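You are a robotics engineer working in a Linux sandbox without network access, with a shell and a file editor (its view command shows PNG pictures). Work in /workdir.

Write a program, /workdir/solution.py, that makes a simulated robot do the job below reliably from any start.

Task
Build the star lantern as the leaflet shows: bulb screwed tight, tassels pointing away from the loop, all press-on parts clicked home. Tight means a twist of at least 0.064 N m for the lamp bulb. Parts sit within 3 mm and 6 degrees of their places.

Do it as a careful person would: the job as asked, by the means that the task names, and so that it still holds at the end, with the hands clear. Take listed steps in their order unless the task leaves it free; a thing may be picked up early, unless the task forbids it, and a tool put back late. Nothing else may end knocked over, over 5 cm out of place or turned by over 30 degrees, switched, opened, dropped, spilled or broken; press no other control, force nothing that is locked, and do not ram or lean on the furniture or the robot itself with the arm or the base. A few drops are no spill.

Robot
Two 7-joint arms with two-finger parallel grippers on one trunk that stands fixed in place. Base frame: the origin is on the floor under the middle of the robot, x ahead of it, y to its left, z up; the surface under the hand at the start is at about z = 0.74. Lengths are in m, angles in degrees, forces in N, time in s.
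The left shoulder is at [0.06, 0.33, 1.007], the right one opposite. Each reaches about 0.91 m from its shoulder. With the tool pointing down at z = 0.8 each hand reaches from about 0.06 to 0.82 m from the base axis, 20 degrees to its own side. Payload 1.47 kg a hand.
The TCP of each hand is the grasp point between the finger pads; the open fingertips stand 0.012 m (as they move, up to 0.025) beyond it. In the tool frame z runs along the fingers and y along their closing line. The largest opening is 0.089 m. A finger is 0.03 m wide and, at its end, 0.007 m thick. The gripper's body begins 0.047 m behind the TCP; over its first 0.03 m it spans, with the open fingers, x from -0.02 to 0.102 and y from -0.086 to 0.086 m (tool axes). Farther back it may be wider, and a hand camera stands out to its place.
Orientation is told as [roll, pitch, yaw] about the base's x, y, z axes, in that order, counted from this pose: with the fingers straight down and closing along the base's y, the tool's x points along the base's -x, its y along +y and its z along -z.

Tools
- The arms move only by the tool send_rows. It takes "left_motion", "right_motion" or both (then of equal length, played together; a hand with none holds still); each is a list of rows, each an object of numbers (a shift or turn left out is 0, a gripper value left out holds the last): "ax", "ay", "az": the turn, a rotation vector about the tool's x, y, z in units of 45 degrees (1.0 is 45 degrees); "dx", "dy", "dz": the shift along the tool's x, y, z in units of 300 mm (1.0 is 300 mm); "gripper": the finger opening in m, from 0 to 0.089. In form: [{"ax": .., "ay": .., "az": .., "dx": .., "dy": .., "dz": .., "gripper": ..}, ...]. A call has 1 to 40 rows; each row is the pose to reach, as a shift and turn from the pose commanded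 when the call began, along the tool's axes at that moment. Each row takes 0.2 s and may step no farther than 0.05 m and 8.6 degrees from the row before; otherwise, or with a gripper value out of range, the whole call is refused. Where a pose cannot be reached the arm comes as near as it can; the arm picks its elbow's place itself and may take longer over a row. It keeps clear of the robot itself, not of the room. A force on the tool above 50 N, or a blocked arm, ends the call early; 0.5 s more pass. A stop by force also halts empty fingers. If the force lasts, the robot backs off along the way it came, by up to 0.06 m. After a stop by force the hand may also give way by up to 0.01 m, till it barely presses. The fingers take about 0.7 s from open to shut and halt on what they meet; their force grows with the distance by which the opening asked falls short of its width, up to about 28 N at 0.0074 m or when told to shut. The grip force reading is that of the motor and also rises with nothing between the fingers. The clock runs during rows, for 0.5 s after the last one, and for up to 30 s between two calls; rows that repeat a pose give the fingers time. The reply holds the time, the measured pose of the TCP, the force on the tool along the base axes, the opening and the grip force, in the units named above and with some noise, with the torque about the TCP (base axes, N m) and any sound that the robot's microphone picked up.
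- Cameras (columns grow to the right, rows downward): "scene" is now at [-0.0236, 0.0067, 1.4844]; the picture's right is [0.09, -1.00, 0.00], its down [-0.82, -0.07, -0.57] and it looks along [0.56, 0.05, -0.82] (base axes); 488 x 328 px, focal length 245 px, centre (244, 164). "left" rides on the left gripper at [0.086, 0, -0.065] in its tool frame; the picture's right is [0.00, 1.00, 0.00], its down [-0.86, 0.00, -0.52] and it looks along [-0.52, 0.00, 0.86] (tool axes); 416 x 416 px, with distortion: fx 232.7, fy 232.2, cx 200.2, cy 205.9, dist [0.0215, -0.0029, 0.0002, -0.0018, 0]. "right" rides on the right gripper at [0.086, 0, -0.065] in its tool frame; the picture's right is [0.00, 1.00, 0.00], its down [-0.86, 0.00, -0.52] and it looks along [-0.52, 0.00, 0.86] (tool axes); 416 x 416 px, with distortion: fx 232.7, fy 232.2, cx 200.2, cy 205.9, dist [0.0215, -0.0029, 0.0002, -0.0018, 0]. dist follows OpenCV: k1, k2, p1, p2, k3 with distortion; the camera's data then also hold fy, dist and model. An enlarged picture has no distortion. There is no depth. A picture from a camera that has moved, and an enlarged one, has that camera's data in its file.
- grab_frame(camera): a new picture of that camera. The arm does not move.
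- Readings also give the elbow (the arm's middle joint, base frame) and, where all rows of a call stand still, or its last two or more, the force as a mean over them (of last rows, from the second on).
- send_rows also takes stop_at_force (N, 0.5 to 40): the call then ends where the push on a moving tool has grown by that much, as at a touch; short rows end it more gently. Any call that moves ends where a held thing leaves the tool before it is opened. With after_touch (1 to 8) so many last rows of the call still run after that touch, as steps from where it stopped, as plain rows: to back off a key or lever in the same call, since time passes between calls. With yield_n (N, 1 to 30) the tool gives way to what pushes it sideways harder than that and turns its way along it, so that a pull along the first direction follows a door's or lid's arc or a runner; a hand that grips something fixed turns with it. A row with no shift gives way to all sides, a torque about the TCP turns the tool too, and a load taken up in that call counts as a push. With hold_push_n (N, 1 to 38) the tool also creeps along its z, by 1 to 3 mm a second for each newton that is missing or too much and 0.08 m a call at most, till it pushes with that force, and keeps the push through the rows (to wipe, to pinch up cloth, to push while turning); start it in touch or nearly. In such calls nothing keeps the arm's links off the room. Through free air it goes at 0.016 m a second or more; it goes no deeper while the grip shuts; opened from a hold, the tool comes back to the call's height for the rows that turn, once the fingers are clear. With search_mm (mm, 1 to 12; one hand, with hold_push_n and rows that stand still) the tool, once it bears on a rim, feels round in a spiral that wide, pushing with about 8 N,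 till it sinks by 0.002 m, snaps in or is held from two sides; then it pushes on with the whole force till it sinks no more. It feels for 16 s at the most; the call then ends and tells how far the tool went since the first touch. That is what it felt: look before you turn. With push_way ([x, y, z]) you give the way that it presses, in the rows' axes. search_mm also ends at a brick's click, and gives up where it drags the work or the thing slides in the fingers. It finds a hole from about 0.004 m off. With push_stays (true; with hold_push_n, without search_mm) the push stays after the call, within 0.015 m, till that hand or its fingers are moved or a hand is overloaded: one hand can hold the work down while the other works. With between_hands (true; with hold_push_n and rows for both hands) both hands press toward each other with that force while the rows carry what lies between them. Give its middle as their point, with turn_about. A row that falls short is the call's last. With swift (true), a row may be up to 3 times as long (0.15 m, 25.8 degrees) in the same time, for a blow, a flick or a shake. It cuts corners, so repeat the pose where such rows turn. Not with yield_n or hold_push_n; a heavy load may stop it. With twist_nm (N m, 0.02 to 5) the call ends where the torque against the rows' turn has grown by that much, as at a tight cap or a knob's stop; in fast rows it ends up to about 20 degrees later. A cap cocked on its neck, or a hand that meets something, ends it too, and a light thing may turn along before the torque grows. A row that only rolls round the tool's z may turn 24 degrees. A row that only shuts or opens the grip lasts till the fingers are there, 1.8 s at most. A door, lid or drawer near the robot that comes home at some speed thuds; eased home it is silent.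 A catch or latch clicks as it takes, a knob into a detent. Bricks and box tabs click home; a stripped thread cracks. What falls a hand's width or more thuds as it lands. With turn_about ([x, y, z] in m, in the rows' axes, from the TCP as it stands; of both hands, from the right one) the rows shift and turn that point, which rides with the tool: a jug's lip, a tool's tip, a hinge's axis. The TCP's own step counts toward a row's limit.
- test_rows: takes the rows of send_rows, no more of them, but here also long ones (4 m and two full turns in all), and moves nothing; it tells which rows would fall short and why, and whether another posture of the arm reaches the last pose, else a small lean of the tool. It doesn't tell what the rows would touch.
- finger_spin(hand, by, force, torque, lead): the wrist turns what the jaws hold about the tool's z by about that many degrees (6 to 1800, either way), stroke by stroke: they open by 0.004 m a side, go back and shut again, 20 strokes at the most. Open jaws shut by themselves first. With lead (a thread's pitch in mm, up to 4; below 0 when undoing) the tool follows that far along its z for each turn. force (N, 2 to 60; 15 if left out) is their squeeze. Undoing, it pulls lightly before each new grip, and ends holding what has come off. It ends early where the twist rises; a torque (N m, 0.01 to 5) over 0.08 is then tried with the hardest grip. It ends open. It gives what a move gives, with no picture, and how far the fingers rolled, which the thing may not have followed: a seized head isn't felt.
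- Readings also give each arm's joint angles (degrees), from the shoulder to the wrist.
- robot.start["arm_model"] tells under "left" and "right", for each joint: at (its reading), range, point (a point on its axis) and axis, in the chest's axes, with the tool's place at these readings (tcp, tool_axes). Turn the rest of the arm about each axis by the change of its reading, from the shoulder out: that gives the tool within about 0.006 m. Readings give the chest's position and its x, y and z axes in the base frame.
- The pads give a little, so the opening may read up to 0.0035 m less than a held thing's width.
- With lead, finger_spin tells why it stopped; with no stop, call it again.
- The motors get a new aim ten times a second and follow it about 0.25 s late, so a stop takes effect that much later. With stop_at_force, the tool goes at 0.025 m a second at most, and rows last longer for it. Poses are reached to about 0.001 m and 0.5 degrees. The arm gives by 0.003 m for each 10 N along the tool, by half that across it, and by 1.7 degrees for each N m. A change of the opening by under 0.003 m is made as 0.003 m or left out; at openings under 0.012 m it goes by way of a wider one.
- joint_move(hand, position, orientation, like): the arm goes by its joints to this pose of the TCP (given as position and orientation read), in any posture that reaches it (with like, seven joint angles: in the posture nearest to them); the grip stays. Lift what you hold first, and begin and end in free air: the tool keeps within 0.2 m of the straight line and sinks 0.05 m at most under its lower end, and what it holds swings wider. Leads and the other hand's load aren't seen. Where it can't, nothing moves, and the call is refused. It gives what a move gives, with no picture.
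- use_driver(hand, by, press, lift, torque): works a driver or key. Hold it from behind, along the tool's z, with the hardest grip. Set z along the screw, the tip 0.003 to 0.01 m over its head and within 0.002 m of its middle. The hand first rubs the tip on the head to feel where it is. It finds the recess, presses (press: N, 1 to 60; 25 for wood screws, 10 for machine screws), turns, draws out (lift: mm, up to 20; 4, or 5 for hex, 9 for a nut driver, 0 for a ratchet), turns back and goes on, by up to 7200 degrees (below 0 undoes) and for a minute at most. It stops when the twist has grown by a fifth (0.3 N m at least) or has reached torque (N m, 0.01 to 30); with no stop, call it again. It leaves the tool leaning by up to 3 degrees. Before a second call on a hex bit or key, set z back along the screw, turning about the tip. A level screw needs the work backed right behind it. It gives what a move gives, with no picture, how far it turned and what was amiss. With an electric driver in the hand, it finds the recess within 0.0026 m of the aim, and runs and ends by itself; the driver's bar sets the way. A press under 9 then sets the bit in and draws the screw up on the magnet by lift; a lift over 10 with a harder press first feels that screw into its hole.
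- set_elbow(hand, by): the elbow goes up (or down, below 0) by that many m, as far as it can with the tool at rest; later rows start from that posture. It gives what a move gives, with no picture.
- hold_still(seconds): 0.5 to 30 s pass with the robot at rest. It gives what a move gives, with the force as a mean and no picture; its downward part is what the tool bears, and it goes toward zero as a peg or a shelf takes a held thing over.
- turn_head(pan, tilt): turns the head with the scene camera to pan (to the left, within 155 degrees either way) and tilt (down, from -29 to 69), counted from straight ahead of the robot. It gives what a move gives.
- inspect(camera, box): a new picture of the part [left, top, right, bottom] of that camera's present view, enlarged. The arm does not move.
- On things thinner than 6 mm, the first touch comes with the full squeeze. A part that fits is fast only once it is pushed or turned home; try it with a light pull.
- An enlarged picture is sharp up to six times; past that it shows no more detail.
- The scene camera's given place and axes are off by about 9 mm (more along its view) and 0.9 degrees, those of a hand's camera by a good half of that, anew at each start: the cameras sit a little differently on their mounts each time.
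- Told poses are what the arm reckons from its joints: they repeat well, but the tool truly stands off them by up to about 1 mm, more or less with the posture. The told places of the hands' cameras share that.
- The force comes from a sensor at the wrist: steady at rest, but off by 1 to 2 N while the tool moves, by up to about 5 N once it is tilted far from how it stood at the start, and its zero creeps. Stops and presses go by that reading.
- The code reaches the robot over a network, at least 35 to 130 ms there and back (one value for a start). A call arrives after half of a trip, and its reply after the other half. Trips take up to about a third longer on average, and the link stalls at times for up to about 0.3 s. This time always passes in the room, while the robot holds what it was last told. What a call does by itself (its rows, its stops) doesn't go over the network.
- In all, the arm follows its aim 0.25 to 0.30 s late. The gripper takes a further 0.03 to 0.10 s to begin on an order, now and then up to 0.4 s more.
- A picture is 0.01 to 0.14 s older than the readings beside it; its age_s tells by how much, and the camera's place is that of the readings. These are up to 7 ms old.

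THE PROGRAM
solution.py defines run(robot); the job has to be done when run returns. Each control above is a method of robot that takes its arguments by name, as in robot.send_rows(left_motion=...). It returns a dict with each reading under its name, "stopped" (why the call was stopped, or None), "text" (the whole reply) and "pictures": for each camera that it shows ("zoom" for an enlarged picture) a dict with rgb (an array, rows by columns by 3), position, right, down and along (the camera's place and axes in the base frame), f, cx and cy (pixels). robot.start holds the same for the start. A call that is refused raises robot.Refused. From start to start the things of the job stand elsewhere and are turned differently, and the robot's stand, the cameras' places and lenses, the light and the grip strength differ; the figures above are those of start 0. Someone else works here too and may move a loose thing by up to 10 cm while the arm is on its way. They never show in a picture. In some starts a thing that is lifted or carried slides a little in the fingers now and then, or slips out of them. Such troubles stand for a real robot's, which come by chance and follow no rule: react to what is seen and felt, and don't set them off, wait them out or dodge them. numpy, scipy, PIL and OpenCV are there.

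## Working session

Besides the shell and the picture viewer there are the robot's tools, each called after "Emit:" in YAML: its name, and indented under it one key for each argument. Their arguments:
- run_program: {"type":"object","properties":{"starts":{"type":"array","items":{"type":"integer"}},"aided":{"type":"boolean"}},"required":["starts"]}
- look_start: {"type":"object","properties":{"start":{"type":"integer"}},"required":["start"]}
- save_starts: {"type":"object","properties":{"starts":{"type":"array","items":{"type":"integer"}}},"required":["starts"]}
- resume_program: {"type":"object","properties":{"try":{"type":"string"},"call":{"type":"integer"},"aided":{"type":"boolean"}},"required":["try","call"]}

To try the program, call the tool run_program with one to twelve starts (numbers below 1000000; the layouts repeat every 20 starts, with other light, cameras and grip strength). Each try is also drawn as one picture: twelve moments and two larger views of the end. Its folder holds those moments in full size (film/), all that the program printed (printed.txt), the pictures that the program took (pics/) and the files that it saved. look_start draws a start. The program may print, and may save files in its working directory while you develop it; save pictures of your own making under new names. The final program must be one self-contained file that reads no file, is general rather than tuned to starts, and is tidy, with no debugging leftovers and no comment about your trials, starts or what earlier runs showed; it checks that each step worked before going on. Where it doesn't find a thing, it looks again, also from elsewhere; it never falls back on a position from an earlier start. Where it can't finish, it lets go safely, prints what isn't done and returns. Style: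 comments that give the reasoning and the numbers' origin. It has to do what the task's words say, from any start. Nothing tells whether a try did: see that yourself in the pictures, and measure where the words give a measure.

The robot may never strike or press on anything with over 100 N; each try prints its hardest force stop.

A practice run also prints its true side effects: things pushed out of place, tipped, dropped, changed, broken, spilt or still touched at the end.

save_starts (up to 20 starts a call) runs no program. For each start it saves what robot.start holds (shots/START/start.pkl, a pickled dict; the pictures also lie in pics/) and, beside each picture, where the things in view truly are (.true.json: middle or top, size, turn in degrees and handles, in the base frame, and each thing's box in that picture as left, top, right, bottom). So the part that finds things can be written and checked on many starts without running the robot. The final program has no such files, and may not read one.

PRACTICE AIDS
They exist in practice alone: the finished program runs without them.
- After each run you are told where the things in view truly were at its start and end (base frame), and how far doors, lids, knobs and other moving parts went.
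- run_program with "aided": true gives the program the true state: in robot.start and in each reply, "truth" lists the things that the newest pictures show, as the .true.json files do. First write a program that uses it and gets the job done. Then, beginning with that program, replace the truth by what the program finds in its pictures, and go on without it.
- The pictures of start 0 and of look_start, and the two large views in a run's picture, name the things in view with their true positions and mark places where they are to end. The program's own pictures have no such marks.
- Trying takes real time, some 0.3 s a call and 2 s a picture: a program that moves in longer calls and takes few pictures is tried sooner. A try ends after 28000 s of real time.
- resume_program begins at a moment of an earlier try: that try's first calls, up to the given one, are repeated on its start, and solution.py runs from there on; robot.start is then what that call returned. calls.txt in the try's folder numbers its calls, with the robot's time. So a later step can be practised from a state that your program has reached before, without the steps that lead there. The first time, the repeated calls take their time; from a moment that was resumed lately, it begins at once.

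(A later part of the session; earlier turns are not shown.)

```bash
cd /workdir && cat dev/p3_vision.py
```

```text
# ---------------------------------------------------------------------------------------------
# Seeing

# Hue (degrees) and saturation once the white of the lantern's print has been made neutral.
# Each entry: the range of hues, the least saturation and the least brightness. The table's saturation
# stays under 0.25.
COLOURS = {'red': (345, 372, 0.4, 0.1), 'orange': (12, 33, 0.45, 0.45), 'yellow': (33, 62, 0.4, 0.3),
           'green': (100, 190, 0.3, 0.1), 'blue': (195, 250, 0.35, 0.1), 'magenta': (305, 345, 0.35, 0.1),
           'brown': (8, 34, 0.33, 0.1)}


def coloured(image, colours):
    hue, saturation, value = cv2.split(cv2.cvtColor(image.astype(np.float32), cv2.COLOR_RGB2HSV))
    found = np.zeros(hue.shape, bool)
    for colour in colours:
        if colour == 'white':
            found |= (value > 0.55) & ((saturation < 0.055) | ((hue > 150) & (saturation < 0.3)))
        elif colour == 'grey':
            found |= (value > 0.25) & (saturation < 0.3)
        else:
            low, high, vivid, bright = COLOURS[colour]
            found |= ((hue - low) % 360 < high - low) & (saturation > vivid) & (value > bright)
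    return found


def painted(size, polygons, rim):
    """A mask of convex polygons, widened by a rim of so many cells."""
    mask = np.zeros(size, np.uint8)
    for corners in polygons:
        cv2.fillConvexPoly(mask, cv2.convexHull((corners.clip(-2000, 2000) * 16).astype(np.int32)), 1, shift=4)
    return cv2.dilate(mask, np.ones((2 * rim + 1,) * 2)) > 0


class Camera:
    """A camera with what has been learnt about it: how it sits on its mount, and its colour cast."""

    def __init__(self, link, name):
        self.link, self.name = link, name
        self.mount, self.white = np.eye(4), np.full(3, 200.0)
        self.whole = self.take([0, 0, *link.start['pictures'][name]['rgb'].shape[1::-1]])

    def take(self, box):
        """Enlarged pictures are free of distortion, so no others are used."""
        reply = self.link.call('inspect', camera=self.name, box=[int(round(side)) for side in box])
        return View(reply['pictures']['zoom'], self)

    def look(self):
        self.whole = self.take([0, 0, *self.whole.size])
        return self.whole

    def zoom(self, points, place):
        """A picture of just these points; place is where the camera stands now."""
        size = self.whole.size
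        pixels = self.whole.project(apply(self.whole.place @ inv(place), points)).clip(0, size)
        low, high = pixels.min(0), pixels.max(0)
        half = size / 2 * np.clip(((high - low) / size).max(), 1 / 5, 1)
        middle = np.clip((low + high) / 2, half, size - half)
        return self.take([*(middle - half), *(middle + half)])


class View:
    """A picture with its camera's pose, and the (shape, pose) pairs known to stand in its way."""

    def __init__(self, picture, camera):
        self.raw, self.camera, self.blockers = picture['rgb'], camera, []
        self.size = np.array(self.raw.shape[1::-1])
        self.focal, self.centre = picture['f'], np.array([picture['cx'], picture['cy']]) - 0.5
        axes = Rotation.from_matrix(np.c_[picture['right'], picture['down'], picture['along']])
        self.told = pose(picture['position'], axes.as_matrix())

    @property
    def place(self):
        return self.told @ self.camera.mount

    @property
    def eye(self):
        return self.place[:3, 3]

    def project(self, points):
        ahead = (points - self.eye) @ self.place[:3, :3]
        return self.centre + self.focal * ahead[..., :2] / ahead[..., 2:].clip(MM)

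    def onto(self, z, points):
        """Where the lines of sight through the points meet the level z."""
        rays = points - self.eye
        return self.eye + rays * (z - self.eye[2]) / rays[..., 2:]

    def sample(self, pixels):
        """The colours at a two-dimensional array of pixels, with white as 1."""
        u, v = np.moveaxis(pixels.astype(np.float32), -1, 0)
        colours = cv2.remap(self.raw.astype(np.float32), u, v, cv2.INTER_CUBIC, borderMode=cv2.BORDER_REPLICATE)
        return (colours.clip(0) / self.camera.white).astype(np.float32)

    def sees(self, points):
        pixels = self.project(points)
        seen = ((pixels > 3) & (pixels < self.size - 4)).all(1)
        for shape, T in self.blockers:
            back = inv(T)
            seen[seen] = ~shape.hides(apply(back, points[seen]), apply(back, self.eye), margin=0.5 * MM)
        return seen

    def chart(self, colours, grid):
        """For a grid of points: 1 where it shows one of the colours, -1 where not, 0 where unseen."""
        found = coloured(self.sample(self.project(grid)), colours)
        return np.where(found, 1, -1).astype(np.float32) * self.sees(grid.reshape(-1, 3)).reshape(found.shape)

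    def mask(self, pieces):
        """The pixels that show any of the convex pieces."""
        return painted(self.size[::-1], map(self.project, pieces), 1)

    def grain(self, grid):
        """For a grid of points: the direction of the edges there, as cosine and sine of twice its angle."""
        dx, dy = np.gradient(cv2.GaussianBlur(self.sample(self.project(grid)), (0, 0), 0.7), axis=(0, 1))
        doubled = np.dstack([(dy * dy - dx * dx).sum(2), (-2 * dx * dy).sum(2)])
        return cv2.GaussianBlur(doubled / ((dx * dx + dy * dy).sum(2)[..., None] + 0.03 ** 2), (0, 0), 0.7)


def level_grid(low, high, z, cell):
    x, y = np.mgrid[low[0]:high[0]:cell, low[1]:high[1]:cell]
    return np.dstack([x, y, np.full_like(x, z)])


def find_edges(view, marks, along, reach, unit, pale_inside, vote):
    """For each mark, the likeliest edge within reach across it: its normal, its pixel and a weight.

    reach is in units of so many pixels. With vote, the marks first agree on a common shift.
    """
    pixels = view.project(marks)
    tangent = view.project(marks + 0.1 * MM * along) - pixels
    tangent /= norm(tangent, axis=1, keepdims=True)
    normal = tangent[:, ::-1] * [1, -1]
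    offsets = np.arange(-reach - 2, reach + 2.1, 0.5)
    across = pixels[:, None] + normal[:, None] * offsets[:, None] * unit
    profile = sum(view.sample(across + side * unit * tangent[:, None]) for side in (-1, 0, 1)) / 3
    change = profile[:, 3:] - profile[:, :-3]
    # Red tells both the white and the yellow of the print from its green.
    strength = change[..., 0].clip(0) if pale_inside else norm(change, axis=2)
    offsets = (offsets[4:-1] + offsets[1:-4]) / 2
    before, here, after = strength[:, :-2], strength[:, 1:-1], strength[:, 2:]
    rows, expected, spread = np.arange(len(marks)), np.zeros(len(marks)), reach
    if vote:
        shifts = np.array([shift for shift in itertools.product(offsets[::2], repeat=2) if norm(shift) <= reach])
        columns = (2 * (shifts @ normal.T - offsets[0])).round().astype(int).clip(0, len(offsets) - 1)
        votes = np.sqrt(here.clip(0, 0.3))[rows, columns].mean(1) * (1 - 0.1 * (norm(shifts, axis=1) / reach) ** 2)
        expected, spread = normal @ shifts[votes.argmax()], max(2, reach / 2)
    merit = np.sqrt(here) * ((here > after) & (here >= before)) * np.exp(-((offsets - expected[:, None]) / spread) ** 2)
    best = rows, merit.argmax(1)
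    a, b, c = before[best], here[best], after[best]
    offset = offsets[best[1]] + 0.25 * np.clip((a - c) / (a - 2 * b + c - 1e-9), -1, 1)
    return normal, pixels + normal * offset[:, None] * unit, np.clip((b - 0.02) / 0.06, 0, 1) * (merit[best] > 0)


def fit(views, model, T, play, axes=np.eye(3), reach=3 * MM, start=None, least=20):
    """Moves the model from T, or from start, until its edges lie on those in the pictures.

    play holds the likely shifts (mm) and turns (degrees) from T along the axes. Returns the pose
    and the share of the visible edges that was found in the worst view, about 0.8 for a true fit.
    """
    play = np.r_[np.array(play[:3]) * MM, np.radians(play[3:])]
    pivot = pose(apply(T, model.marks.mean(0)), axes)
    local = inv(pivot) @ T
    x = np.zeros(6) if start is None else motion(inv(pivot) @ start @ inv(local)) / play

    def moved(x):
        return pivot @ nudge(x * play) @ local

    def misses(x):
        T = moved(x)
        return [((view.project(apply(T, marks)) - edge) * normal).sum(1) / unit
                for view, marks, normal, edge, unit in matches]

    for wide in (1, 0.7, 0.45, 0.2, 0, 0):
        matches, weights, spans = [], [], []
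        for view in views:
            scale = view.focal / norm(pivot[:3, 3] - view.eye)
            unit = max(1, 0.25 * MM * scale)  # the shapes are true to about a quarter of a millimetre
            span = 2 * max(1.5, reach * scale / unit / 2) ** wide
            marks, along = model.outline(apply(inv(moved(x)), view.eye))
            seen = view.sees(apply(moved(x), marks))
            if seen.sum() < least:
                return T, 0.0
            normal, edge, weight = find_edges(view, apply(moved(x), marks[seen]), along[seen] @ moved(x)[:3, :3].T,
                                              span, unit, model is PRINT, vote=wide == 1)
            matches.append((view, marks[seen], normal, edge, unit))
            weights.append(weight)
            spans.append(np.full(len(weight), span))
        span = np.hstack(spans)
        slopes = (np.array([np.hstack(misses(x + 1e-3 * e)) for e in np.eye(6)]) - np.hstack(misses(x))).T / 1e-3
        for strictness in (1, 2, 4, 4) if wide == 1 else (3, 4, 4):
            miss = np.hstack(misses(x))
            w = np.hstack(weights) / (1 + (strictness * miss / span) ** 2) ** 2 / (0.5 * span) ** 2
            x = x - np.linalg.solve(slopes.T @ (slopes * w[:, None]) + np.eye(6), slopes.T @ (w * miss) + x)
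    return moved(x), min(np.mean(weight * np.exp(-(miss / 1.2) ** 2)) for weight, miss in zip(weights, misses(x)))


def likeliest(fits):
    """The best of (pose, score) pairs."""
    return max(fits, key=lambda result: result[1], default=(np.eye(4), 0))


def settle(views, shape, T, play, good):
    """Fits a shape, and then again from kicks off the best fit until it is good or gets no better.

    The kicks, along and about the shape's own axes, get a fit out of a rut such as a slat's long
    edges in place but not its ends.
    """
    def framed(T):
        return np.mean([view.sees(apply(T, shape.cloud)).mean() for view in views]) + 1e-9

    def attempt(U):  # a fit gains nothing by moving what does not match out of sight
        for reach in (4 * MM, 1.5 * MM):
            U, score = fit(views, shape, U, play, U[:3, :3], reach)
        return U, score * min(1, framed(U) / framed(T))

    steps = np.r_[[2.5 * MM] * 3, np.minimum(3 * MM / shape.radii, 0.25)]
    counts = np.r_[2 + np.ptp(shape.corners, axis=0) // 0.06, 2, 2, 2] * (np.array(play) >= 1)
    kicks = [pose(shape.middle) @ nudge(side * k * step) @ pose(-shape.middle)
             for step, count in zip(np.diag(steps), counts) for k in np.arange(count) + 1 for side in (1, -1)]
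    best, start = attempt(T), None
    while best is not start and best[1] < good:
        start = best
        for kick in kicks:
            result = attempt(start[0] @ kick)
            if result[1] > best[1] + 0.03:
                best = result
    return best


def best_shift(chart, pattern):
    """The best score of a square pattern on a chart, and the cell where its middle then lies."""
    half = len(pattern) // 2
    scores = cv2.matchTemplate(cv2.copyMakeBorder(chart, *[half] * 4, cv2.BORDER_CONSTANT), pattern, cv2.TM_CCORR)
    return scores.max(), np.unravel_index(scores.argmax(), scores.shape)


def search_lantern(view, low, high, z):
    """The lantern's rough pose on the level z, but for a multiple of 72 degrees, and how well it matches."""
    cell = 2.5 * MM
    grid = level_grid(low, high, z, cell)
    chart, face = view.chart(('green',), grid), PRINT.green(cell)
    spins = {a: cv2.getRotationMatrix2D((len(face) // 2,) * 2, a, 1) for a in range(0, 72, 2)}
    score, at, angle = max((*best_shift(chart, cv2.warpAffine(face, spin, face.shape)), a) for a, spin in spins.items())
    return pose(grid[at]) @ turn(Z, angle), score / np.abs(face).sum()


def covered(view, pieces, grid, rim=2):
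    """The cells of a level grid at which the view shows the convex pieces."""
    corner, cell = grid[0, 0], grid[1, 0, 0] - grid[0, 0, 0]
    return painted(grid.shape[:2], [(view.onto(corner[2], piece) - corner)[:, 1::-1] / cell for piece in pieces], rim)


def likeness(view, shape, T, square):
    """A pattern that scores up to 1 for the shape's colour and up to 1 for the grain of its edges."""
    inside, corner = covered(view, shape.placed(T), square, 0), square[0, 0]
    colour = 2.0 * inside - cv2.dilate(inside.astype(np.uint8), np.ones((7, 7)))
    marks, along = shape.outline(apply(inv(T), view.eye))
    spots, ahead = (view.onto(corner[2], apply(T, points)) for points in (marks, marks + MM * along))
    way = (ahead - spots) @ [1, 1j, 0]
    length = np.abs(way) + 1e-9
    grain = np.zeros(inside.shape, complex)
    cells = ((spots - corner)[:, :2] / (square[1, 0, 0] - corner[0])).round().astype(int).clip(0, len(square) - 1)
    np.add.at(grain, tuple(cells.T), way ** 2 / length / length.sum())
    return np.dstack([colour / np.abs(colour).sum(), grain.real, grain.imag]).astype(np.float32)


def search_part(view, part, low, high, floor, wanted):
    """Things of the part's colour and outline that lie on a level: for each, its likeliest poses.

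    wanted tells for a grid of points whether to search there.
    """
    corners, middle = part.shape.corners, part.shape.middle
    radius = norm(corners - middle, axis=1).max()
    cell = np.clip(radius / 30, 0.7 * MM, 2 * MM)
    half = int(1.3 * radius / cell) + 4
    rests = [part.lying(turn(*rest), floor) for rest in part.rests]
    grid = level_grid(low, high, apply(rests[0], middle)[2], cell)
    colour = view.chart(part.colours, grid) * wanted(grid)
    chart = np.dstack([colour, view.grain(grid) * np.abs(colour)[..., None]]).astype(np.float32)
    thin, wide, long = np.sort(np.ptp(corners, axis=0)) / cell
    untried, things = colour > 0, []
    for _ in range(12):
        _, labels, stats, _ = cv2.connectedComponentsWithStats(untried.astype(np.uint8))
        areas = stats[1:, 4] * (stats[1:, 4] < 6 * wide * long)
        if areas.max(initial=0) < 0.25 * thin * long:
            break
        blob = labels == areas.argmax() + 1
        cells, margin = np.argwhere(blob), min(half, 45)
        window = tuple(slice(max(a - margin, 0), b + margin) for a, b in zip(cells.min(0), cells.max(0)))
        centre, guesses = grid[blob].mean(0), []
        square = level_grid(centre - half * cell, centre + (half + 0.5) * cell, centre[2], cell)
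        for T in rests:
            period = (part.period or 1) if abs(T[2, 2]) > 0.9 else 360
            for angle in np.arange(0, period, min(np.degrees(4 * MM / radius), 8, period / 5) if period > 1 else 1):
                guess = pose(centre * [1, 1, 0]) @ turn(Z, angle) @ T
                score, at = best_shift(chart[window], likeness(view, part.shape, guess, square))
                guesses.append((score, pose(grid[window][at] - centre) @ guess))
        guesses.sort(key=lambda guess: -guess[0])
        if guesses[0][0] < 0.5:
            untried &= ~blob
            continue
        likely = []
        for score, T in guesses:
            if score > guesses[0][0] - 0.2 and len(likely) < 3 and all(apart(T, U)[1] > 25 for U in likely):
                likely.append(T)
        things.append(likely)
        taken = covered(view, part.shape.placed(likely[0]), grid)
        chart[taken] = 0  # what one thing explains cannot stand for another
        untried &= ~taken if (taken & blob).any() else ~blob
    return things


def search_space(views, charts, shape, low, high):
    """The few poses, of all there are in a box, in which a shape best covers the 1s of each view's chart.

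    Poses drawn at random climb by ever smaller random steps.
    """
    def merit(points):
        pixels = [view.project(points).round().astype(int).clip(0, view.size - 1) for view in views]
        return sum(chart[at[..., 1], at[..., 0]] for chart, at in zip(charts, pixels)) / len(views)

    def rated(places, axes):
        points = places[..., None, :] + probes @ np.swapaxes(axes, -1, -2)
        return np.where(points[..., 2] > low[2], merit(points).clip(-0.45) ** 3, -0.5).mean(-1)

    random = np.random.default_rng(0)
    probes = (random.choice(shape.cloud, 80) - shape.middle) * random.uniform(0.5, 2, (80, 1)).clip(0, 1)
    probes -= np.sign(probes) * np.minimum(np.abs(probes), MM)  # inside the shape, most of them just so
    spots = np.mgrid[tuple(slice(a, b, 4 * MM) for a, b in zip(low, high))].reshape(3, -1).T
    spots = spots[merit(spots) > 0.45]
    if not len(spots):
        return []
    places, axes = random.choice(spots, 20000), Rotation.random(20000, random).as_matrix()
    kept = np.argsort(-rated(places, axes))[:300]
    places, axes, rows = places[kept], axes[kept], np.arange(300)
    for scale in np.geomspace(1, 0.12, 16):
        steps = random.normal(size=(16, 300, 6)) * scale * np.r_[np.ptp(probes, axis=0) / 12 + MM, 4 * MM / shape.radii]
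        steps[0] = 0
        places = places + (axes @ steps[..., :3, None])[..., 0]
        axes = axes @ Rotation.from_rotvec(steps[..., 3:].reshape(-1, 3)).as_matrix().reshape(16, 300, 3, 3)
        best = rated(places, axes).argmax(0)
        places, axes = places[best, rows], axes[best, rows]
    merits, found = rated(places, axes), []
    for k in np.argsort(-merits):
        T = pose(places[k], axes[k]) @ pose(-shape.middle)
        cloud = apply(T, shape.cloud)
        if merits[k] > max(0.1, merits.max() - 0.15) and len(found) < 4 and all(
                KDTree(apply(U, shape.cloud)).query(cloud)[0].mean() > 2.5 * MM for U in found):
            found.append(T)
    return found
```

```bash
cd /workdir && cat dev/p4_arm.py dev/p5_world.py
```

```text
# ---------------------------------------------------------------------------------------------
# Moving

class Chain:
    """An arm's kinematics, from the model that the robot gives."""

    def __init__(self, model, chest):
        self.zero, self.limits = np.array(model['at']), np.array(model['range'])
        self.points = apply(chest, model['point'])
        self.axes = np.array(model['axis']) @ chest[:3, :3].T
        self.axes /= norm(self.axes, axis=1, keepdims=True)
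        self.tool = chest @ pose(model['tcp'], Rotation.from_matrix(np.array(model['tool_axes']).T).as_matrix())
        self.cross = np.array([np.cross(np.eye(3), axis) for axis in self.axes])

    def forward(self, joints):
        """The tool's pose and its Jacobian, with a radian counted as 0.2 m."""
        angles = np.radians(joints - self.zero)[:, None, None]
        turns = np.eye(3) + np.sin(angles) * self.cross + (1 - np.cos(angles)) * self.cross @ self.cross
        R, t = np.eye(3), np.zeros(3)
        points, axes = np.empty((2, 7, 3))
        for k in range(7):
            points[k], axes[k] = R @ self.points[k] + t, R @ self.axes[k]
            R = R @ turns[k]
            t = points[k] - R @ self.points[k]
        T = pose(t, R) @ self.tool
        return T, np.c_[np.cross(axes, T[:3, 3] - points), 0.2 * axes].T

    def inverse(self, T, joints):
        """The joint angles for T near the given ones, or None. The third, the elbow's swivel, stays."""
        joints, free = np.array(joints, float), [0, 1, 3, 4, 5, 6]
        for _ in range(25):
            now, jacobian = self.forward(joints)
            miss = np.r_[(T - now)[:3, 3], 0.2 * Rotation.from_matrix(T[:3, :3] @ now[:3, :3].T).as_rotvec()]
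            if norm(miss) < 0.2 * MM:
                return (joints + 180) % 360 - 180
            J = jacobian[:, free]
            change = np.degrees(np.linalg.solve(J.T @ J + 1e-5 * np.eye(6), J.T @ miss))
            joints[free] += change * min(1, 25 / np.abs(change).max())
        return None

    def strain(self, joints):
        """0 for an easy posture, rising toward joint limits and singular postures, where rows fail."""
        if joints is None:
            return np.inf
        room = np.minimum(joints - self.limits[:, 0], self.limits[:, 1] - joints).min()
        agility = np.linalg.svd(self.forward(joints)[1], compute_uv=False)[-1]
        if room < 6 or agility < 0.03:
            return np.inf
        return max(0, 1 - room / 25) * 3 + max(0, 1 - agility / 0.075) * 5

    def posture(self, *poses):
        """The easiest elbow-up posture that reaches all poses in turn: its strain, and the first's angles."""
        wrists = [apply(T, -0.247 * Z) - self.points[0] for T in poses]  # the wrist is 0.247 m behind the TCP
        best = np.inf, None
        if max(map(norm, wrists)) > 0.76:
            return best
        for swivel in (0, 25, -25, 50, -50, 75, -75):
            if best[0] <= abs(swivel) / 50:
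                break
            seed = np.array([np.sign(self.axes[0, 2]) * heading(wrists[0]) - swivel, 0, swivel, 130, 0, 50, 0])
            seed[6] = min(range(-180, 180, 60), key=lambda a: apart(self.forward(np.r_[seed[:6], a])[0], poses[0])[1])
            first = self.inverse(poses[0], seed)
            strain = self.strain(first)
            for T in poses[1:]:
                if strain < best[0]:
                    joints = self.inverse(T, first)
                    strain = max(strain, self.strain(joints))
                    if strain < np.inf and np.abs(joints - first).max() > 60:
                        strain = np.inf
            if strain + abs(swivel) / 50 < best[0]:
                best = strain + abs(swivel) / 50, first
        return best


class Arm:
    """One arm. Rows count from the pose last commanded, not the one reached, so that is kept as aim."""

    def __init__(self, link, name):
        self.link, self.name, self.camera = link, name, Camera(link, name)
        chest = pose(link.start['chest position'], np.array(link.start['chest axes']).T)
        self.chain = Chain(link.start['arm_model'][name], chest)
        self.shoulder = self.chain.points[0]
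        self.held = None  # the part in the fingers, and its pose in tool axes
        self.trail = []   # where that part has been carried: the places to search if it gets lost
        self.read(link.start)
        self.aim = self.pose
        self.lens = inv(self.pose) @ self.camera.whole.told

    def read(self, reply):
        axes = Rotation.from_euler('xyz', reply[f'{self.name}_orientation'], degrees=True).as_matrix()
        self.pose = pose(reply[f'{self.name}_position'], axes) @ DOWN
        self.joints = np.array(reply[f'{self.name}_joint angles'])
        self.force = np.array(reply[f'{self.name}_wrist_force'])
        self.gap = reply[f'{self.name}_finger_gap']
        self.stopped, self.text = reply['stopped'], reply['text']
        if self.held:
            part, grip = self.held
            self.trail.append(apply(self.pose @ grip, part.shape.middle))
            if self.gap < 2 * MM or 'left the tool' in (self.stopped or ''):
                self.held, self.aim = None, self.pose
                raise Trouble(f'the {part.name} slipped out of the fingers')

    def lowest(self, T):
        """The height of the lowest corner of the fingers, or of what they hold, with the tool at T."""
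        corners = [fingers(round(self.gap / MM)).corners]
        if self.held:
            corners.append(apply(self.held[1], self.held[0].shape.corners))
        return apply(T, np.vstack(corners))[:, 2].min()

    def send(self, poses, gap=None, **options):
        rows = []
        for T in poses:
            numbers = motion(inv(self.aim) @ T) / np.repeat([0.3, np.pi / 4], 3)
            rows.append(dict(zip(('dx', 'dy', 'dz', 'ax', 'ay', 'az'), numbers.tolist())))
            if gap is not None:
                rows[-1]['gripper'] = float(gap)
        self.read(self.link.call('send_rows', **{f'{self.name}_motion': rows}, **options))
        self.aim = poses[-1]

    def slide(self, T, step=0.02, **options):
        """Goes straight to T in rows of step. Returns False if a touch that was asked for ended it."""
        start = self.aim
        distance, angle = apart(start, T)
        count = int(np.clip(np.ceil(max(distance / step, angle / 5)), 1, 40))
        way = (T - start)[:3, 3]
        rotation = motion(inv(start) @ T)[3:]
        self.send([pose(way * t) @ start @ nudge(np.r_[0, 0, 0, rotation * t])
                   for t in np.arange(1, count + 1) / count], **options)
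        if 'left the tool' in (self.stopped or ''):  # empty fingers have come off what they touched
            self.aim = self.pose
            return self.slide(T, step, **options)
        touched = bool(self.stopped) and 'stop_at_force' in options and 'measured one' not in self.stopped
        if touched:  # the aim is left on the line, about where the tool got to
            share = (self.pose - start)[:3, 3] @ way / max(distance ** 2, 1e-9)
            self.aim = pose(way * share) @ start @ nudge(np.r_[0, 0, 0, rotation * np.clip(share, 0, 1)])
        elif self.stopped or apart(self.aim, self.pose)[0] > 20 * MM or 'out of reach' in self.text:
            self.aim = self.pose
            raise Trouble(f'the {self.name} arm could not follow: {self.stopped}')
        return not touched

    def swing(self, T, joints):
        """Goes to T by the joints."""
        angles = Rotation.from_matrix((T @ DOWN)[:3, :3]).as_euler('xyz', degrees=True)
        for _ in range(2):  # a long swing may end a few millimetres short
            self.read(self.link.call('joint_move', hand=self.name, position=T[:3, 3].tolist(),
                                     orientation=angles.tolist(), like=joints.tolist()))
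            self.aim = self.pose
            if self.stopped:
                break
            if apart(T, self.pose)[0] < 3 * MM:
                self.aim = T
                return
        raise Trouble(f'the {self.name} arm was stopped on its way: {self.stopped}')

    def lower(self, T, force=4):
        """Goes to T at 8 mm a second, slowly enough to stop gently at a touch. Returns False if it did."""
        return self.slide(T, 1.6 * MM, stop_at_force=force)

    def feel_for_hole(self):
        """Feels round in a spiral, pushing straight down, until the held part sinks."""
        self.send([self.aim] * 3, hold_push_n=9, search_mm=4, push_way=(-self.aim[2, :3]).tolist())
        self.aim = self.pose

    def rise(self, height):
        """Goes straight up until all that the hand has is above that height."""
        if self.lowest(self.aim) < height - MM:
            self.slide(raised(self.aim, height - self.lowest(self.aim)))

    def set_gap(self, gap):
        if abs(gap - self.gap) > 3 * MM:
            self.send([self.aim], np.clip(gap, 0, 0.089))

    def let_go(self):
        self.held = None
        self.set_gap(self.gap + RELEASE)

    def bear_down(self, limit, idle):
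        """Pushes down in steps until a snap or limit newtons over the idle force, then eases off.

        The arm gives by 0.3 to 0.8 mm a newton. No part has more than 10 mm to go.
        """
        snaps, start = self.link.snaps, self.pose
        for _ in range(20):
            lacking = limit - (self.force - idle)[2]
            if self.link.snaps > snaps or lacking < 2 or (start - self.pose)[2, 3] > 10 * MM:
                break
            step = np.clip(0.3 * lacking, 1, 2.5) * MM
            self.send([raised(self.aim, -step / 2), raised(self.aim, -step)])
            if self.stopped:
                self.aim = self.pose
                break
        self.slide(raised(self.aim, (self.pose - self.aim)[2, 3]))

    def look(self, points=None):
        """A picture from the hand's camera: whole, or enlarged round the points."""
        place = self.pose @ self.lens @ self.camera.mount
        view = self.camera.look() if points is None else self.camera.zoom(points, place)
        view.blockers = [(fingers(round(self.gap / MM)), self.pose), (BODY, self.pose)]
        return view


# ---------------------------------------------------------------------------------------------
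# What is where

@dataclass(eq=False)
class Thing:
    part: Part
    pose: np.ndarray

    @property
    def cloud(self):
        return apply(self.pose, self.part.shape.cloud)

    @property
    def middle(self):
        return apply(self.pose, self.part.shape.middle)


def right_way_up(views, part, T):
    """T, or T upside down: a rosette or the star has much the same outline both ways, but its hole is dark."""
    def hole_seen(T):
        spots = apply(T, [polar(r, a) * MM for r in (0.7, 1.5, 5) for a in range(0, 360, 30)])
        darkness = []
        for view in views:
            if apply(inv(T), view.eye)[2] < -0.4 * norm(view.eye - T[:3, 3]) and view.sees(spots).all():
                colours = view.sample(view.project(spots)[None])
                dome = coloured(colours, ('red',)).mean()  # a rosette's top
                darkness.append(1 - np.percentile(colours[0, :24, 0], 20) / np.median(colours[0, 24:, 0]) - dome)
        return max(darkness, default=0.12)

    if part.reversible:
        return T if T[2, 2] > -0.1 else part.flipped(T)
    return max(T, part.flipped(T), key=hole_seen) if part in (ROSETTE, STAR) else T


def locate(views, part, guesses, reach=4 * MM):
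    """The best fit of a loose part from the guesses: its pose and score."""
    if part is not SLAT:
        return likeliest(fit(views, part.shape, T, (3, 3, 1.5, 1.5, 1.5, 6), reach=reach) for T in guesses)
    # A slat may lie aslant or on its edge; where a view cannot tell, it is more likely to lie flat.
    middle, best = pose(SLAT.shape.middle), (guesses[0], 0)
    for roll, T in itertools.product((0, 90, 45, -45), guesses):
        known = np.degrees(np.arctan2(T[2, 1], T[2, 2]))
        roll = known if abs(known) > 10 else roll
        T = T @ middle @ turn(X, roll - known) @ inv(middle)
        result = settle(views, SLAT.shape, T, (4, 4, 4, 6 if roll % 90 else 0.1, 2, 0.9), 0.82)
        best = max(best, result, key=lambda result: result[1] + 0.04 * (result[0][2, 2] > 0.99))
        if best[1] > 0.7 or abs(known) > 10:
            break
    return right_way_up(views, SLAT, best[0]), best[1]


def turned_like(T, near):
    """Of the five poses in which the lantern's print looks as at T, the one that is turned least from near."""
    return min((T @ turn(Z, 72 * k) for k in range(5)), key=lambda U: apart(U, near)[1])


def reconcile(sightings, height):
    """The camera's mount and the lantern's pose that suit all (view, pose) sightings, with its face at that height."""
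    def lantern(x):
        return pose(x[6:9]) @ turn(Z, x[9])

    def misses(x):
        rows = [apply(view.told @ nudge(x[:6]), points) - apply(lantern(x), marks)
                for (view, _), points in zip(sightings, seen)]
        return np.r_[np.ravel(rows), [x[8] - height] * 4] / MM

    if len(sightings) < 3:
        raise Trouble('the lantern was not seen from enough sides')
    # Each view tells the lantern's turn by itself; the one that most of them agree on holds.
    _, first = min(sightings, key=lambda a: sum(apart(a[1], b[1])[1] for b in sightings))
    marks = PRINT.star[::2]
    seen = [apply(inv(view.place) @ turned_like(T, first), marks) for view, T in sightings]
    x = np.r_[np.zeros(6), first[:3, 3], heading(first[:, 0])]
    for loss in ('soft_l1', 'cauchy'):  # the second pass disregards a view that went wrong
        x = least_squares(misses, x, loss=loss, x_scale='jac').x
    return nudge(x[:6]), lantern(x)


class Table:
    """The lantern, the loose parts and whatever else stands in the way."""

    def __init__(self, arms):
        self.height, self.lantern, self.leaflet = TABLE, None, None
        self.fitted, self.loose, self.clutter = [], [], np.empty((0, 3))
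        self.doubtful = False  # whether the lantern has to be searched for anew
        self.laid_out = []     # the parts as they lay at first: places where a part may be put down
        # Each arm stands on a column of about 0.07 m radius under its shoulder.
        self.walls = np.array([arm.shoulder + polar(0.075, a, z) for arm in arms
                               for a in range(0, 360, 10) for z in np.arange(-0.27, 0.08, 0.015)])

    def assembly(self):
        return [(FITTINGS, self.lantern)] + [(step.part.shape, self.lantern @ step.seat) for step in self.fitted]

    def obstacles(self, without=None):
        clouds = [self.walls, self.clutter] + [thing.cloud for thing in self.loose if thing is not without]
        if self.lantern is not None:
            clouds += [apply(T, shape.cloud) for shape, T in self.assembly() + [(BACK, self.lantern)]]
        return np.vstack(clouds)

    def clearance(self, T, gap, points, held=None):
        """The room round a hand at T. What lies below the fingertips is left to the caller."""
        hand = fingers(round(gap / MM))
        local = apply(inv(T), points)
        beside = (points[:, 2] > apply(T, hand.corners)[:, 2].min()) & (norm(local, axis=1) < 0.14)
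        room = min(hand.distance(local[beside]),
                   BULK.distance(local[norm(local + 0.15 * Z, axis=1) < 0.25]) - 5 * MM,
                   apply(T, BULK.corners)[:, 2].min() - self.height - MAT - 5 * MM)
        if held:
            part, G = held
            room = min(room, part.shape.distance(apply(inv(G), local[norm(local, axis=1) < 0.25])))
        return room

    # ----- the lantern

    def track_lantern(self, view, guess=None, play=(2, 2, 1, 0.2, 0.2, 1)):
        """The lantern's pose in a view that shows it within a few millimetres of the guess, or None."""
        guess = self.lantern if guess is None else guess
        others = view.blockers
        view.blockers = others + [(shape, guess @ inv(self.lantern) @ T) for shape, T in self.assembly()]
        T, found = fit([view], PRINT, guess, play, reach=2 * max(play[:2]) * MM)
        view.blockers = others
        return T if found > 0.55 else None

    def find_lantern(self, view, play, levels=(0,)):
        """The lantern's pose wherever the view shows it, or None. It may seem to lie higher by any of the levels."""
        T, score = likeliest(search_lantern(view, (0.15, -0.45), (0.9, 0.45), self.height + FACE + z) for z in levels)
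        if score < 0.2:
            return None
        if self.lantern is None:
            self.lantern = T
        T = self.track_lantern(view, T, play)
        if T is None:
            return None
        # The print repeats every 72 degrees; the posts, collars, pegs and slats don't.
        models = [(FITTINGS, np.eye(4))] + [(SLAT.shape, step.seat) for step in self.fitted if step.part is SLAT]
        return max((T @ turn(Z, 72 * k) for k in range(5)),
                   key=lambda U: sum(fit([view], shape, U @ seat, [0.01] * 6, reach=0)[1] for shape, seat in models))

    def balance(self, view):
        """Takes the camera's colour cast from the white halves of the printed star's points."""
        spots = apply(self.lantern, PRINT.whites)
        colours = view.sample(view.project(spots[view.sees(spots)])[None])[0]
        view.camera.white = view.camera.white * np.median(colours, axis=0)

    def on_lantern(self, points, margin=0.0):
        return norm((points - self.lantern[:3, 3])[..., :2], axis=-1) < DISC + margin

    # ----- the rest

    def find_leaflet(self, view):
        """Marks the leaflet as a wall that rises from the first white behind the lantern."""
        centre = self.lantern[:3, 3]
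        grid = level_grid(centre + [DISC + 0.025, -0.4, 0], centre + [0.42, 0.4, 0], self.height, 4 * MM)
        white = cv2.morphologyEx((view.chart(('white',), grid) > 0).astype(np.uint8), cv2.MORPH_CLOSE, np.ones((9, 9)))
        count, labels, stats, _ = cv2.connectedComponentsWithStats(white)
        if count > 1:
            sheet = labels == stats[1:, 4].argmax() + 1
            columns = np.flatnonzero(sheet.any(0))
            foot = grid[sheet.argmax(0)[columns], columns]
        else:
            foot = grid[0]
        wall = np.array([spot + [0.1 * z, 0, z] for spot in foot[::3] for z in np.arange(0, 0.3, 0.012)])
        self.walls = np.vstack([self.walls, wall])
        self.leaflet = np.vstack([foot + [x, y, 0] for x in (-0.008, 0.3) for y in (-0.008, 0.008)])

    def unexplained(self, view, grid):
        """Where a grid shows neither the lantern, the leaflet nor a part that is known already."""
        free = ~self.on_lantern(grid) & ~covered(view, [self.leaflet], grid)
        for shape, T in self.assembly() + [(thing.part.shape, thing.pose) for thing in self.loose]:
            free &= ~covered(view, shape.placed(T), grid)
        return free

    def find_clutter(self, view, low, high):
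        """The slats' rails and the bulb's cup are brown and about 14 mm high."""
        grid = level_grid(low, high, self.height + 10 * MM, 2 * MM)
        brown = (view.chart(('brown',), grid) > 0) & self.unexplained(view, grid) & ~self.on_lantern(grid, 0.025)
        brown = cv2.morphologyEx(brown.astype(np.uint8), cv2.MORPH_OPEN, np.ones((3, 3)))
        self.clutter = np.vstack([self.clutter, grid[::2, ::2][brown[::2, ::2] > 0] + 2 * MM * Z])

    def known(self, part):
        return [thing for thing in self.loose if thing.part is part]

    def missing(self, part):
        """How many parts of a kind are still needed, but not known to lie anywhere."""
        return sum(step.part is part for step in STEPS if step not in self.fitted) - len(self.known(part))

    def gather(self, *areas):
        """Searches for the missing parts. Each area is a view, and two corners of a rectangle."""
        for part in PARTS:
            if self.missing(part) <= 0:
                continue
            floor = self.height + (RAILS if part is SLAT else MAT / 2)
            fits = [locate([view], part, guesses) for view, low, high in areas
                    for guesses in search_part(view, part, low, high, floor, functools.partial(self.unexplained, view))]
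            for T, score in sorted(fits, key=lambda result: -result[1]):
                thing = Thing(part, T)
                twice = any(part.shape.distance(apply(inv(other.pose), thing.middle[None])) < 6 * MM
                            for other in self.known(part))
                if score > 0.5 and self.missing(part) > 0 and not twice:
                    self.loose.append(thing)

    def identify(self, view, thing):
        """Searches for a known part anew: from afar, one end of it may have been taken for the other."""
        part, reach = thing.part, norm(np.ptp(thing.cloud, axis=0)) / 2 + 5 * MM
        self.loose.remove(thing)
        found = search_part(view, part, thing.middle - reach, thing.middle + reach, thing.cloud[:, 2].min(),
                            functools.partial(self.unexplained, view))
        self.loose.append(thing)
        guesses = [T for guesses in found for T in guesses if norm(apply(T, part.shape.middle) - thing.middle) < 0.025]
        T = right_way_up([view], part, locate([view], part, [thing.pose] + guesses)[0])
        thing.pose = part.nearest(T, thing.pose)

    def review(self, view, low, high):
        """Checks that the parts in a rectangle still lie as they did, and searches for those that don't."""
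        for thing in list(self.loose):
            cloud = thing.cloud
            inside = ((cloud[:, :2] > low[:2]) & (cloud[:, :2] < high[:2])).all(1)
            if np.mean(inside & view.sees(cloud)) > 0.6:
                thing.pose, score = locate([view], thing.part, [thing.pose], 6 * MM)
                if score < 0.5:
                    self.loose.remove(thing)
        self.gather((view, low, high))

    def evidence(self, view, part):
        """For each pixel: 1 where a part that is not known yet shows, -1 where none does, 0 where one can't tell."""
        known = [Thing(step.part, self.lantern @ step.seat) for step in self.fitted] + self.loose
        alike, others = [self.leaflet] + FITTINGS.placed(self.lantern), []
        for thing in known:
            group = alike if set(thing.part.colours) & set(part.colours) else others
            group.extend(thing.part.shape.placed(thing.pose))
        printed = view.mask([apply(self.lantern, patch) for patch in PRINT.patches(part.colours)])
        mistakable = view.mask(alike) | printed & ~binary_erosion(view.mask(others), iterations=3, border_value=1)
        hidden = view.mask(others + [piece for shape, T in view.blockers for piece in shape.placed(T)])
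        image = view.raw / view.camera.white
        found = coloured(image, part.colours)
        if 'white' in part.colours:  # among the slats it lies in the shade, but nothing else is grey there
            found |= coloured(image, ('grey',)) & view.mask([apply(self.lantern, PRINT.dots)])
        found = np.uint8(found & ~mistakable)
        _, labels, stats, _ = cv2.connectedComponentsWithStats(cv2.morphologyEx(found, cv2.MORPH_OPEN, np.ones((3, 3))))
        # Specks tell nothing, nor do patches far too large for the part, such as a pale floor or glare.
        largest = 1.5 * norm(np.ptp(part.shape.corners, axis=0)) * view.focal / (view.eye[2] - self.height)
        fitting = (stats[:, 2:4].max(1) < largest)[labels] & (labels > 0)
        return np.pad(np.where(fitting, 1, (found | mistakable | hidden) - 1.0)[1:-1, 1:-1], 1)

    def find_fallen(self, part, views, spot, reach, seat=None, hints=()):
        """Searches several views round a spot for a part that may lie anyhow, or in its seat.

        Returns the likeliest thing and its score.
        """
        def fitted(T, method, *arguments):
            showing = [view for view in views if view.sees(apply(T, shape.cloud)).mean() > 0.4]
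            if len(showing) < 2:
                return T, 0
            T, score = method(showing, shape, T, *arguments)
            inner = apply(T, shape.middle + 0.85 * (shape.cloud - shape.middle))
            colour = sum(view.chart(part.colours, inner[None]).mean() for view in showing) / len(showing)
            least = -0.5 if 'white' in part.colours else 0  # shaded faces don't pass for white
            return T, score * (colour > least and inner[:, 2].min() > self.height - 3 * MM)

        shape = part.shape
        low, high = np.r_[spot[:2] - reach, self.height - MM], np.r_[spot[:2] + reach, self.height + 0.09]
        guesses = search_space(views, [self.evidence(view, part) for view in views], shape, low, high) if views else []
        if part is BULB:  # only its globe is white, which leaves open where the screw points
            guesses = [pose(apply(T, 30 * MM * Z)) @ turn(Z, angle) @ turn(Y, 90) @ pose(-30 * MM * Z)
                       for T in guesses[:2] for angle in range(0, 360, 20)]
        else:
            guesses += [U for T in guesses[:2] for U in part.levelled(T)]
        fits = [fitted(T, fit, (3, 3, 3, 8, 8, 8), np.eye(3), 4 * MM) for T in [*guesses, *hints]]
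        fits.sort(key=lambda result: -result[1])
        fits = [fitted(T, settle, (3, 3, 3, 6, 6, 6), 0.7) for T, score in fits[:2]
                if score > max(0.2, fits[0][1] - 0.1)]
        if seat is not None:
            fits += [fitted(T, fit, (0.5, 0.5, 2, 1, 1, 3)) for T in part.variants(seat, (0, 4 * MM))]
        T, score = likeliest(fits)
        return Thing(part, right_way_up(views, part, T)), score

    def in_place(self, step, T):
        """Whether a part at T is on its posts, peg or socket, with nothing left to do but press or screw it."""
        seat = self.lantern @ step.seat
        ends = np.array([[-0.119, 0, 0], [0.119, 0, 0]]) if step.part is SLAT else np.zeros((1, 3))
        off = step.part.nearest(inv(seat) @ T, np.eye(4))
        shifts = apply(off, ends) - ends
        highest = 3 * MM if step.part in (SLAT, BEAD) else step.entry - 2 * MM
        return bool(norm(shifts[:, :2], axis=1).max() < 2.5 * MM
                    and -3 * MM < shifts[:, 2].min() and shifts[:, 2].max() < highest
                    and off[2, 2] > np.cos(np.radians(10)) and abs(heading(off[:, 0])) < 4.5)
```

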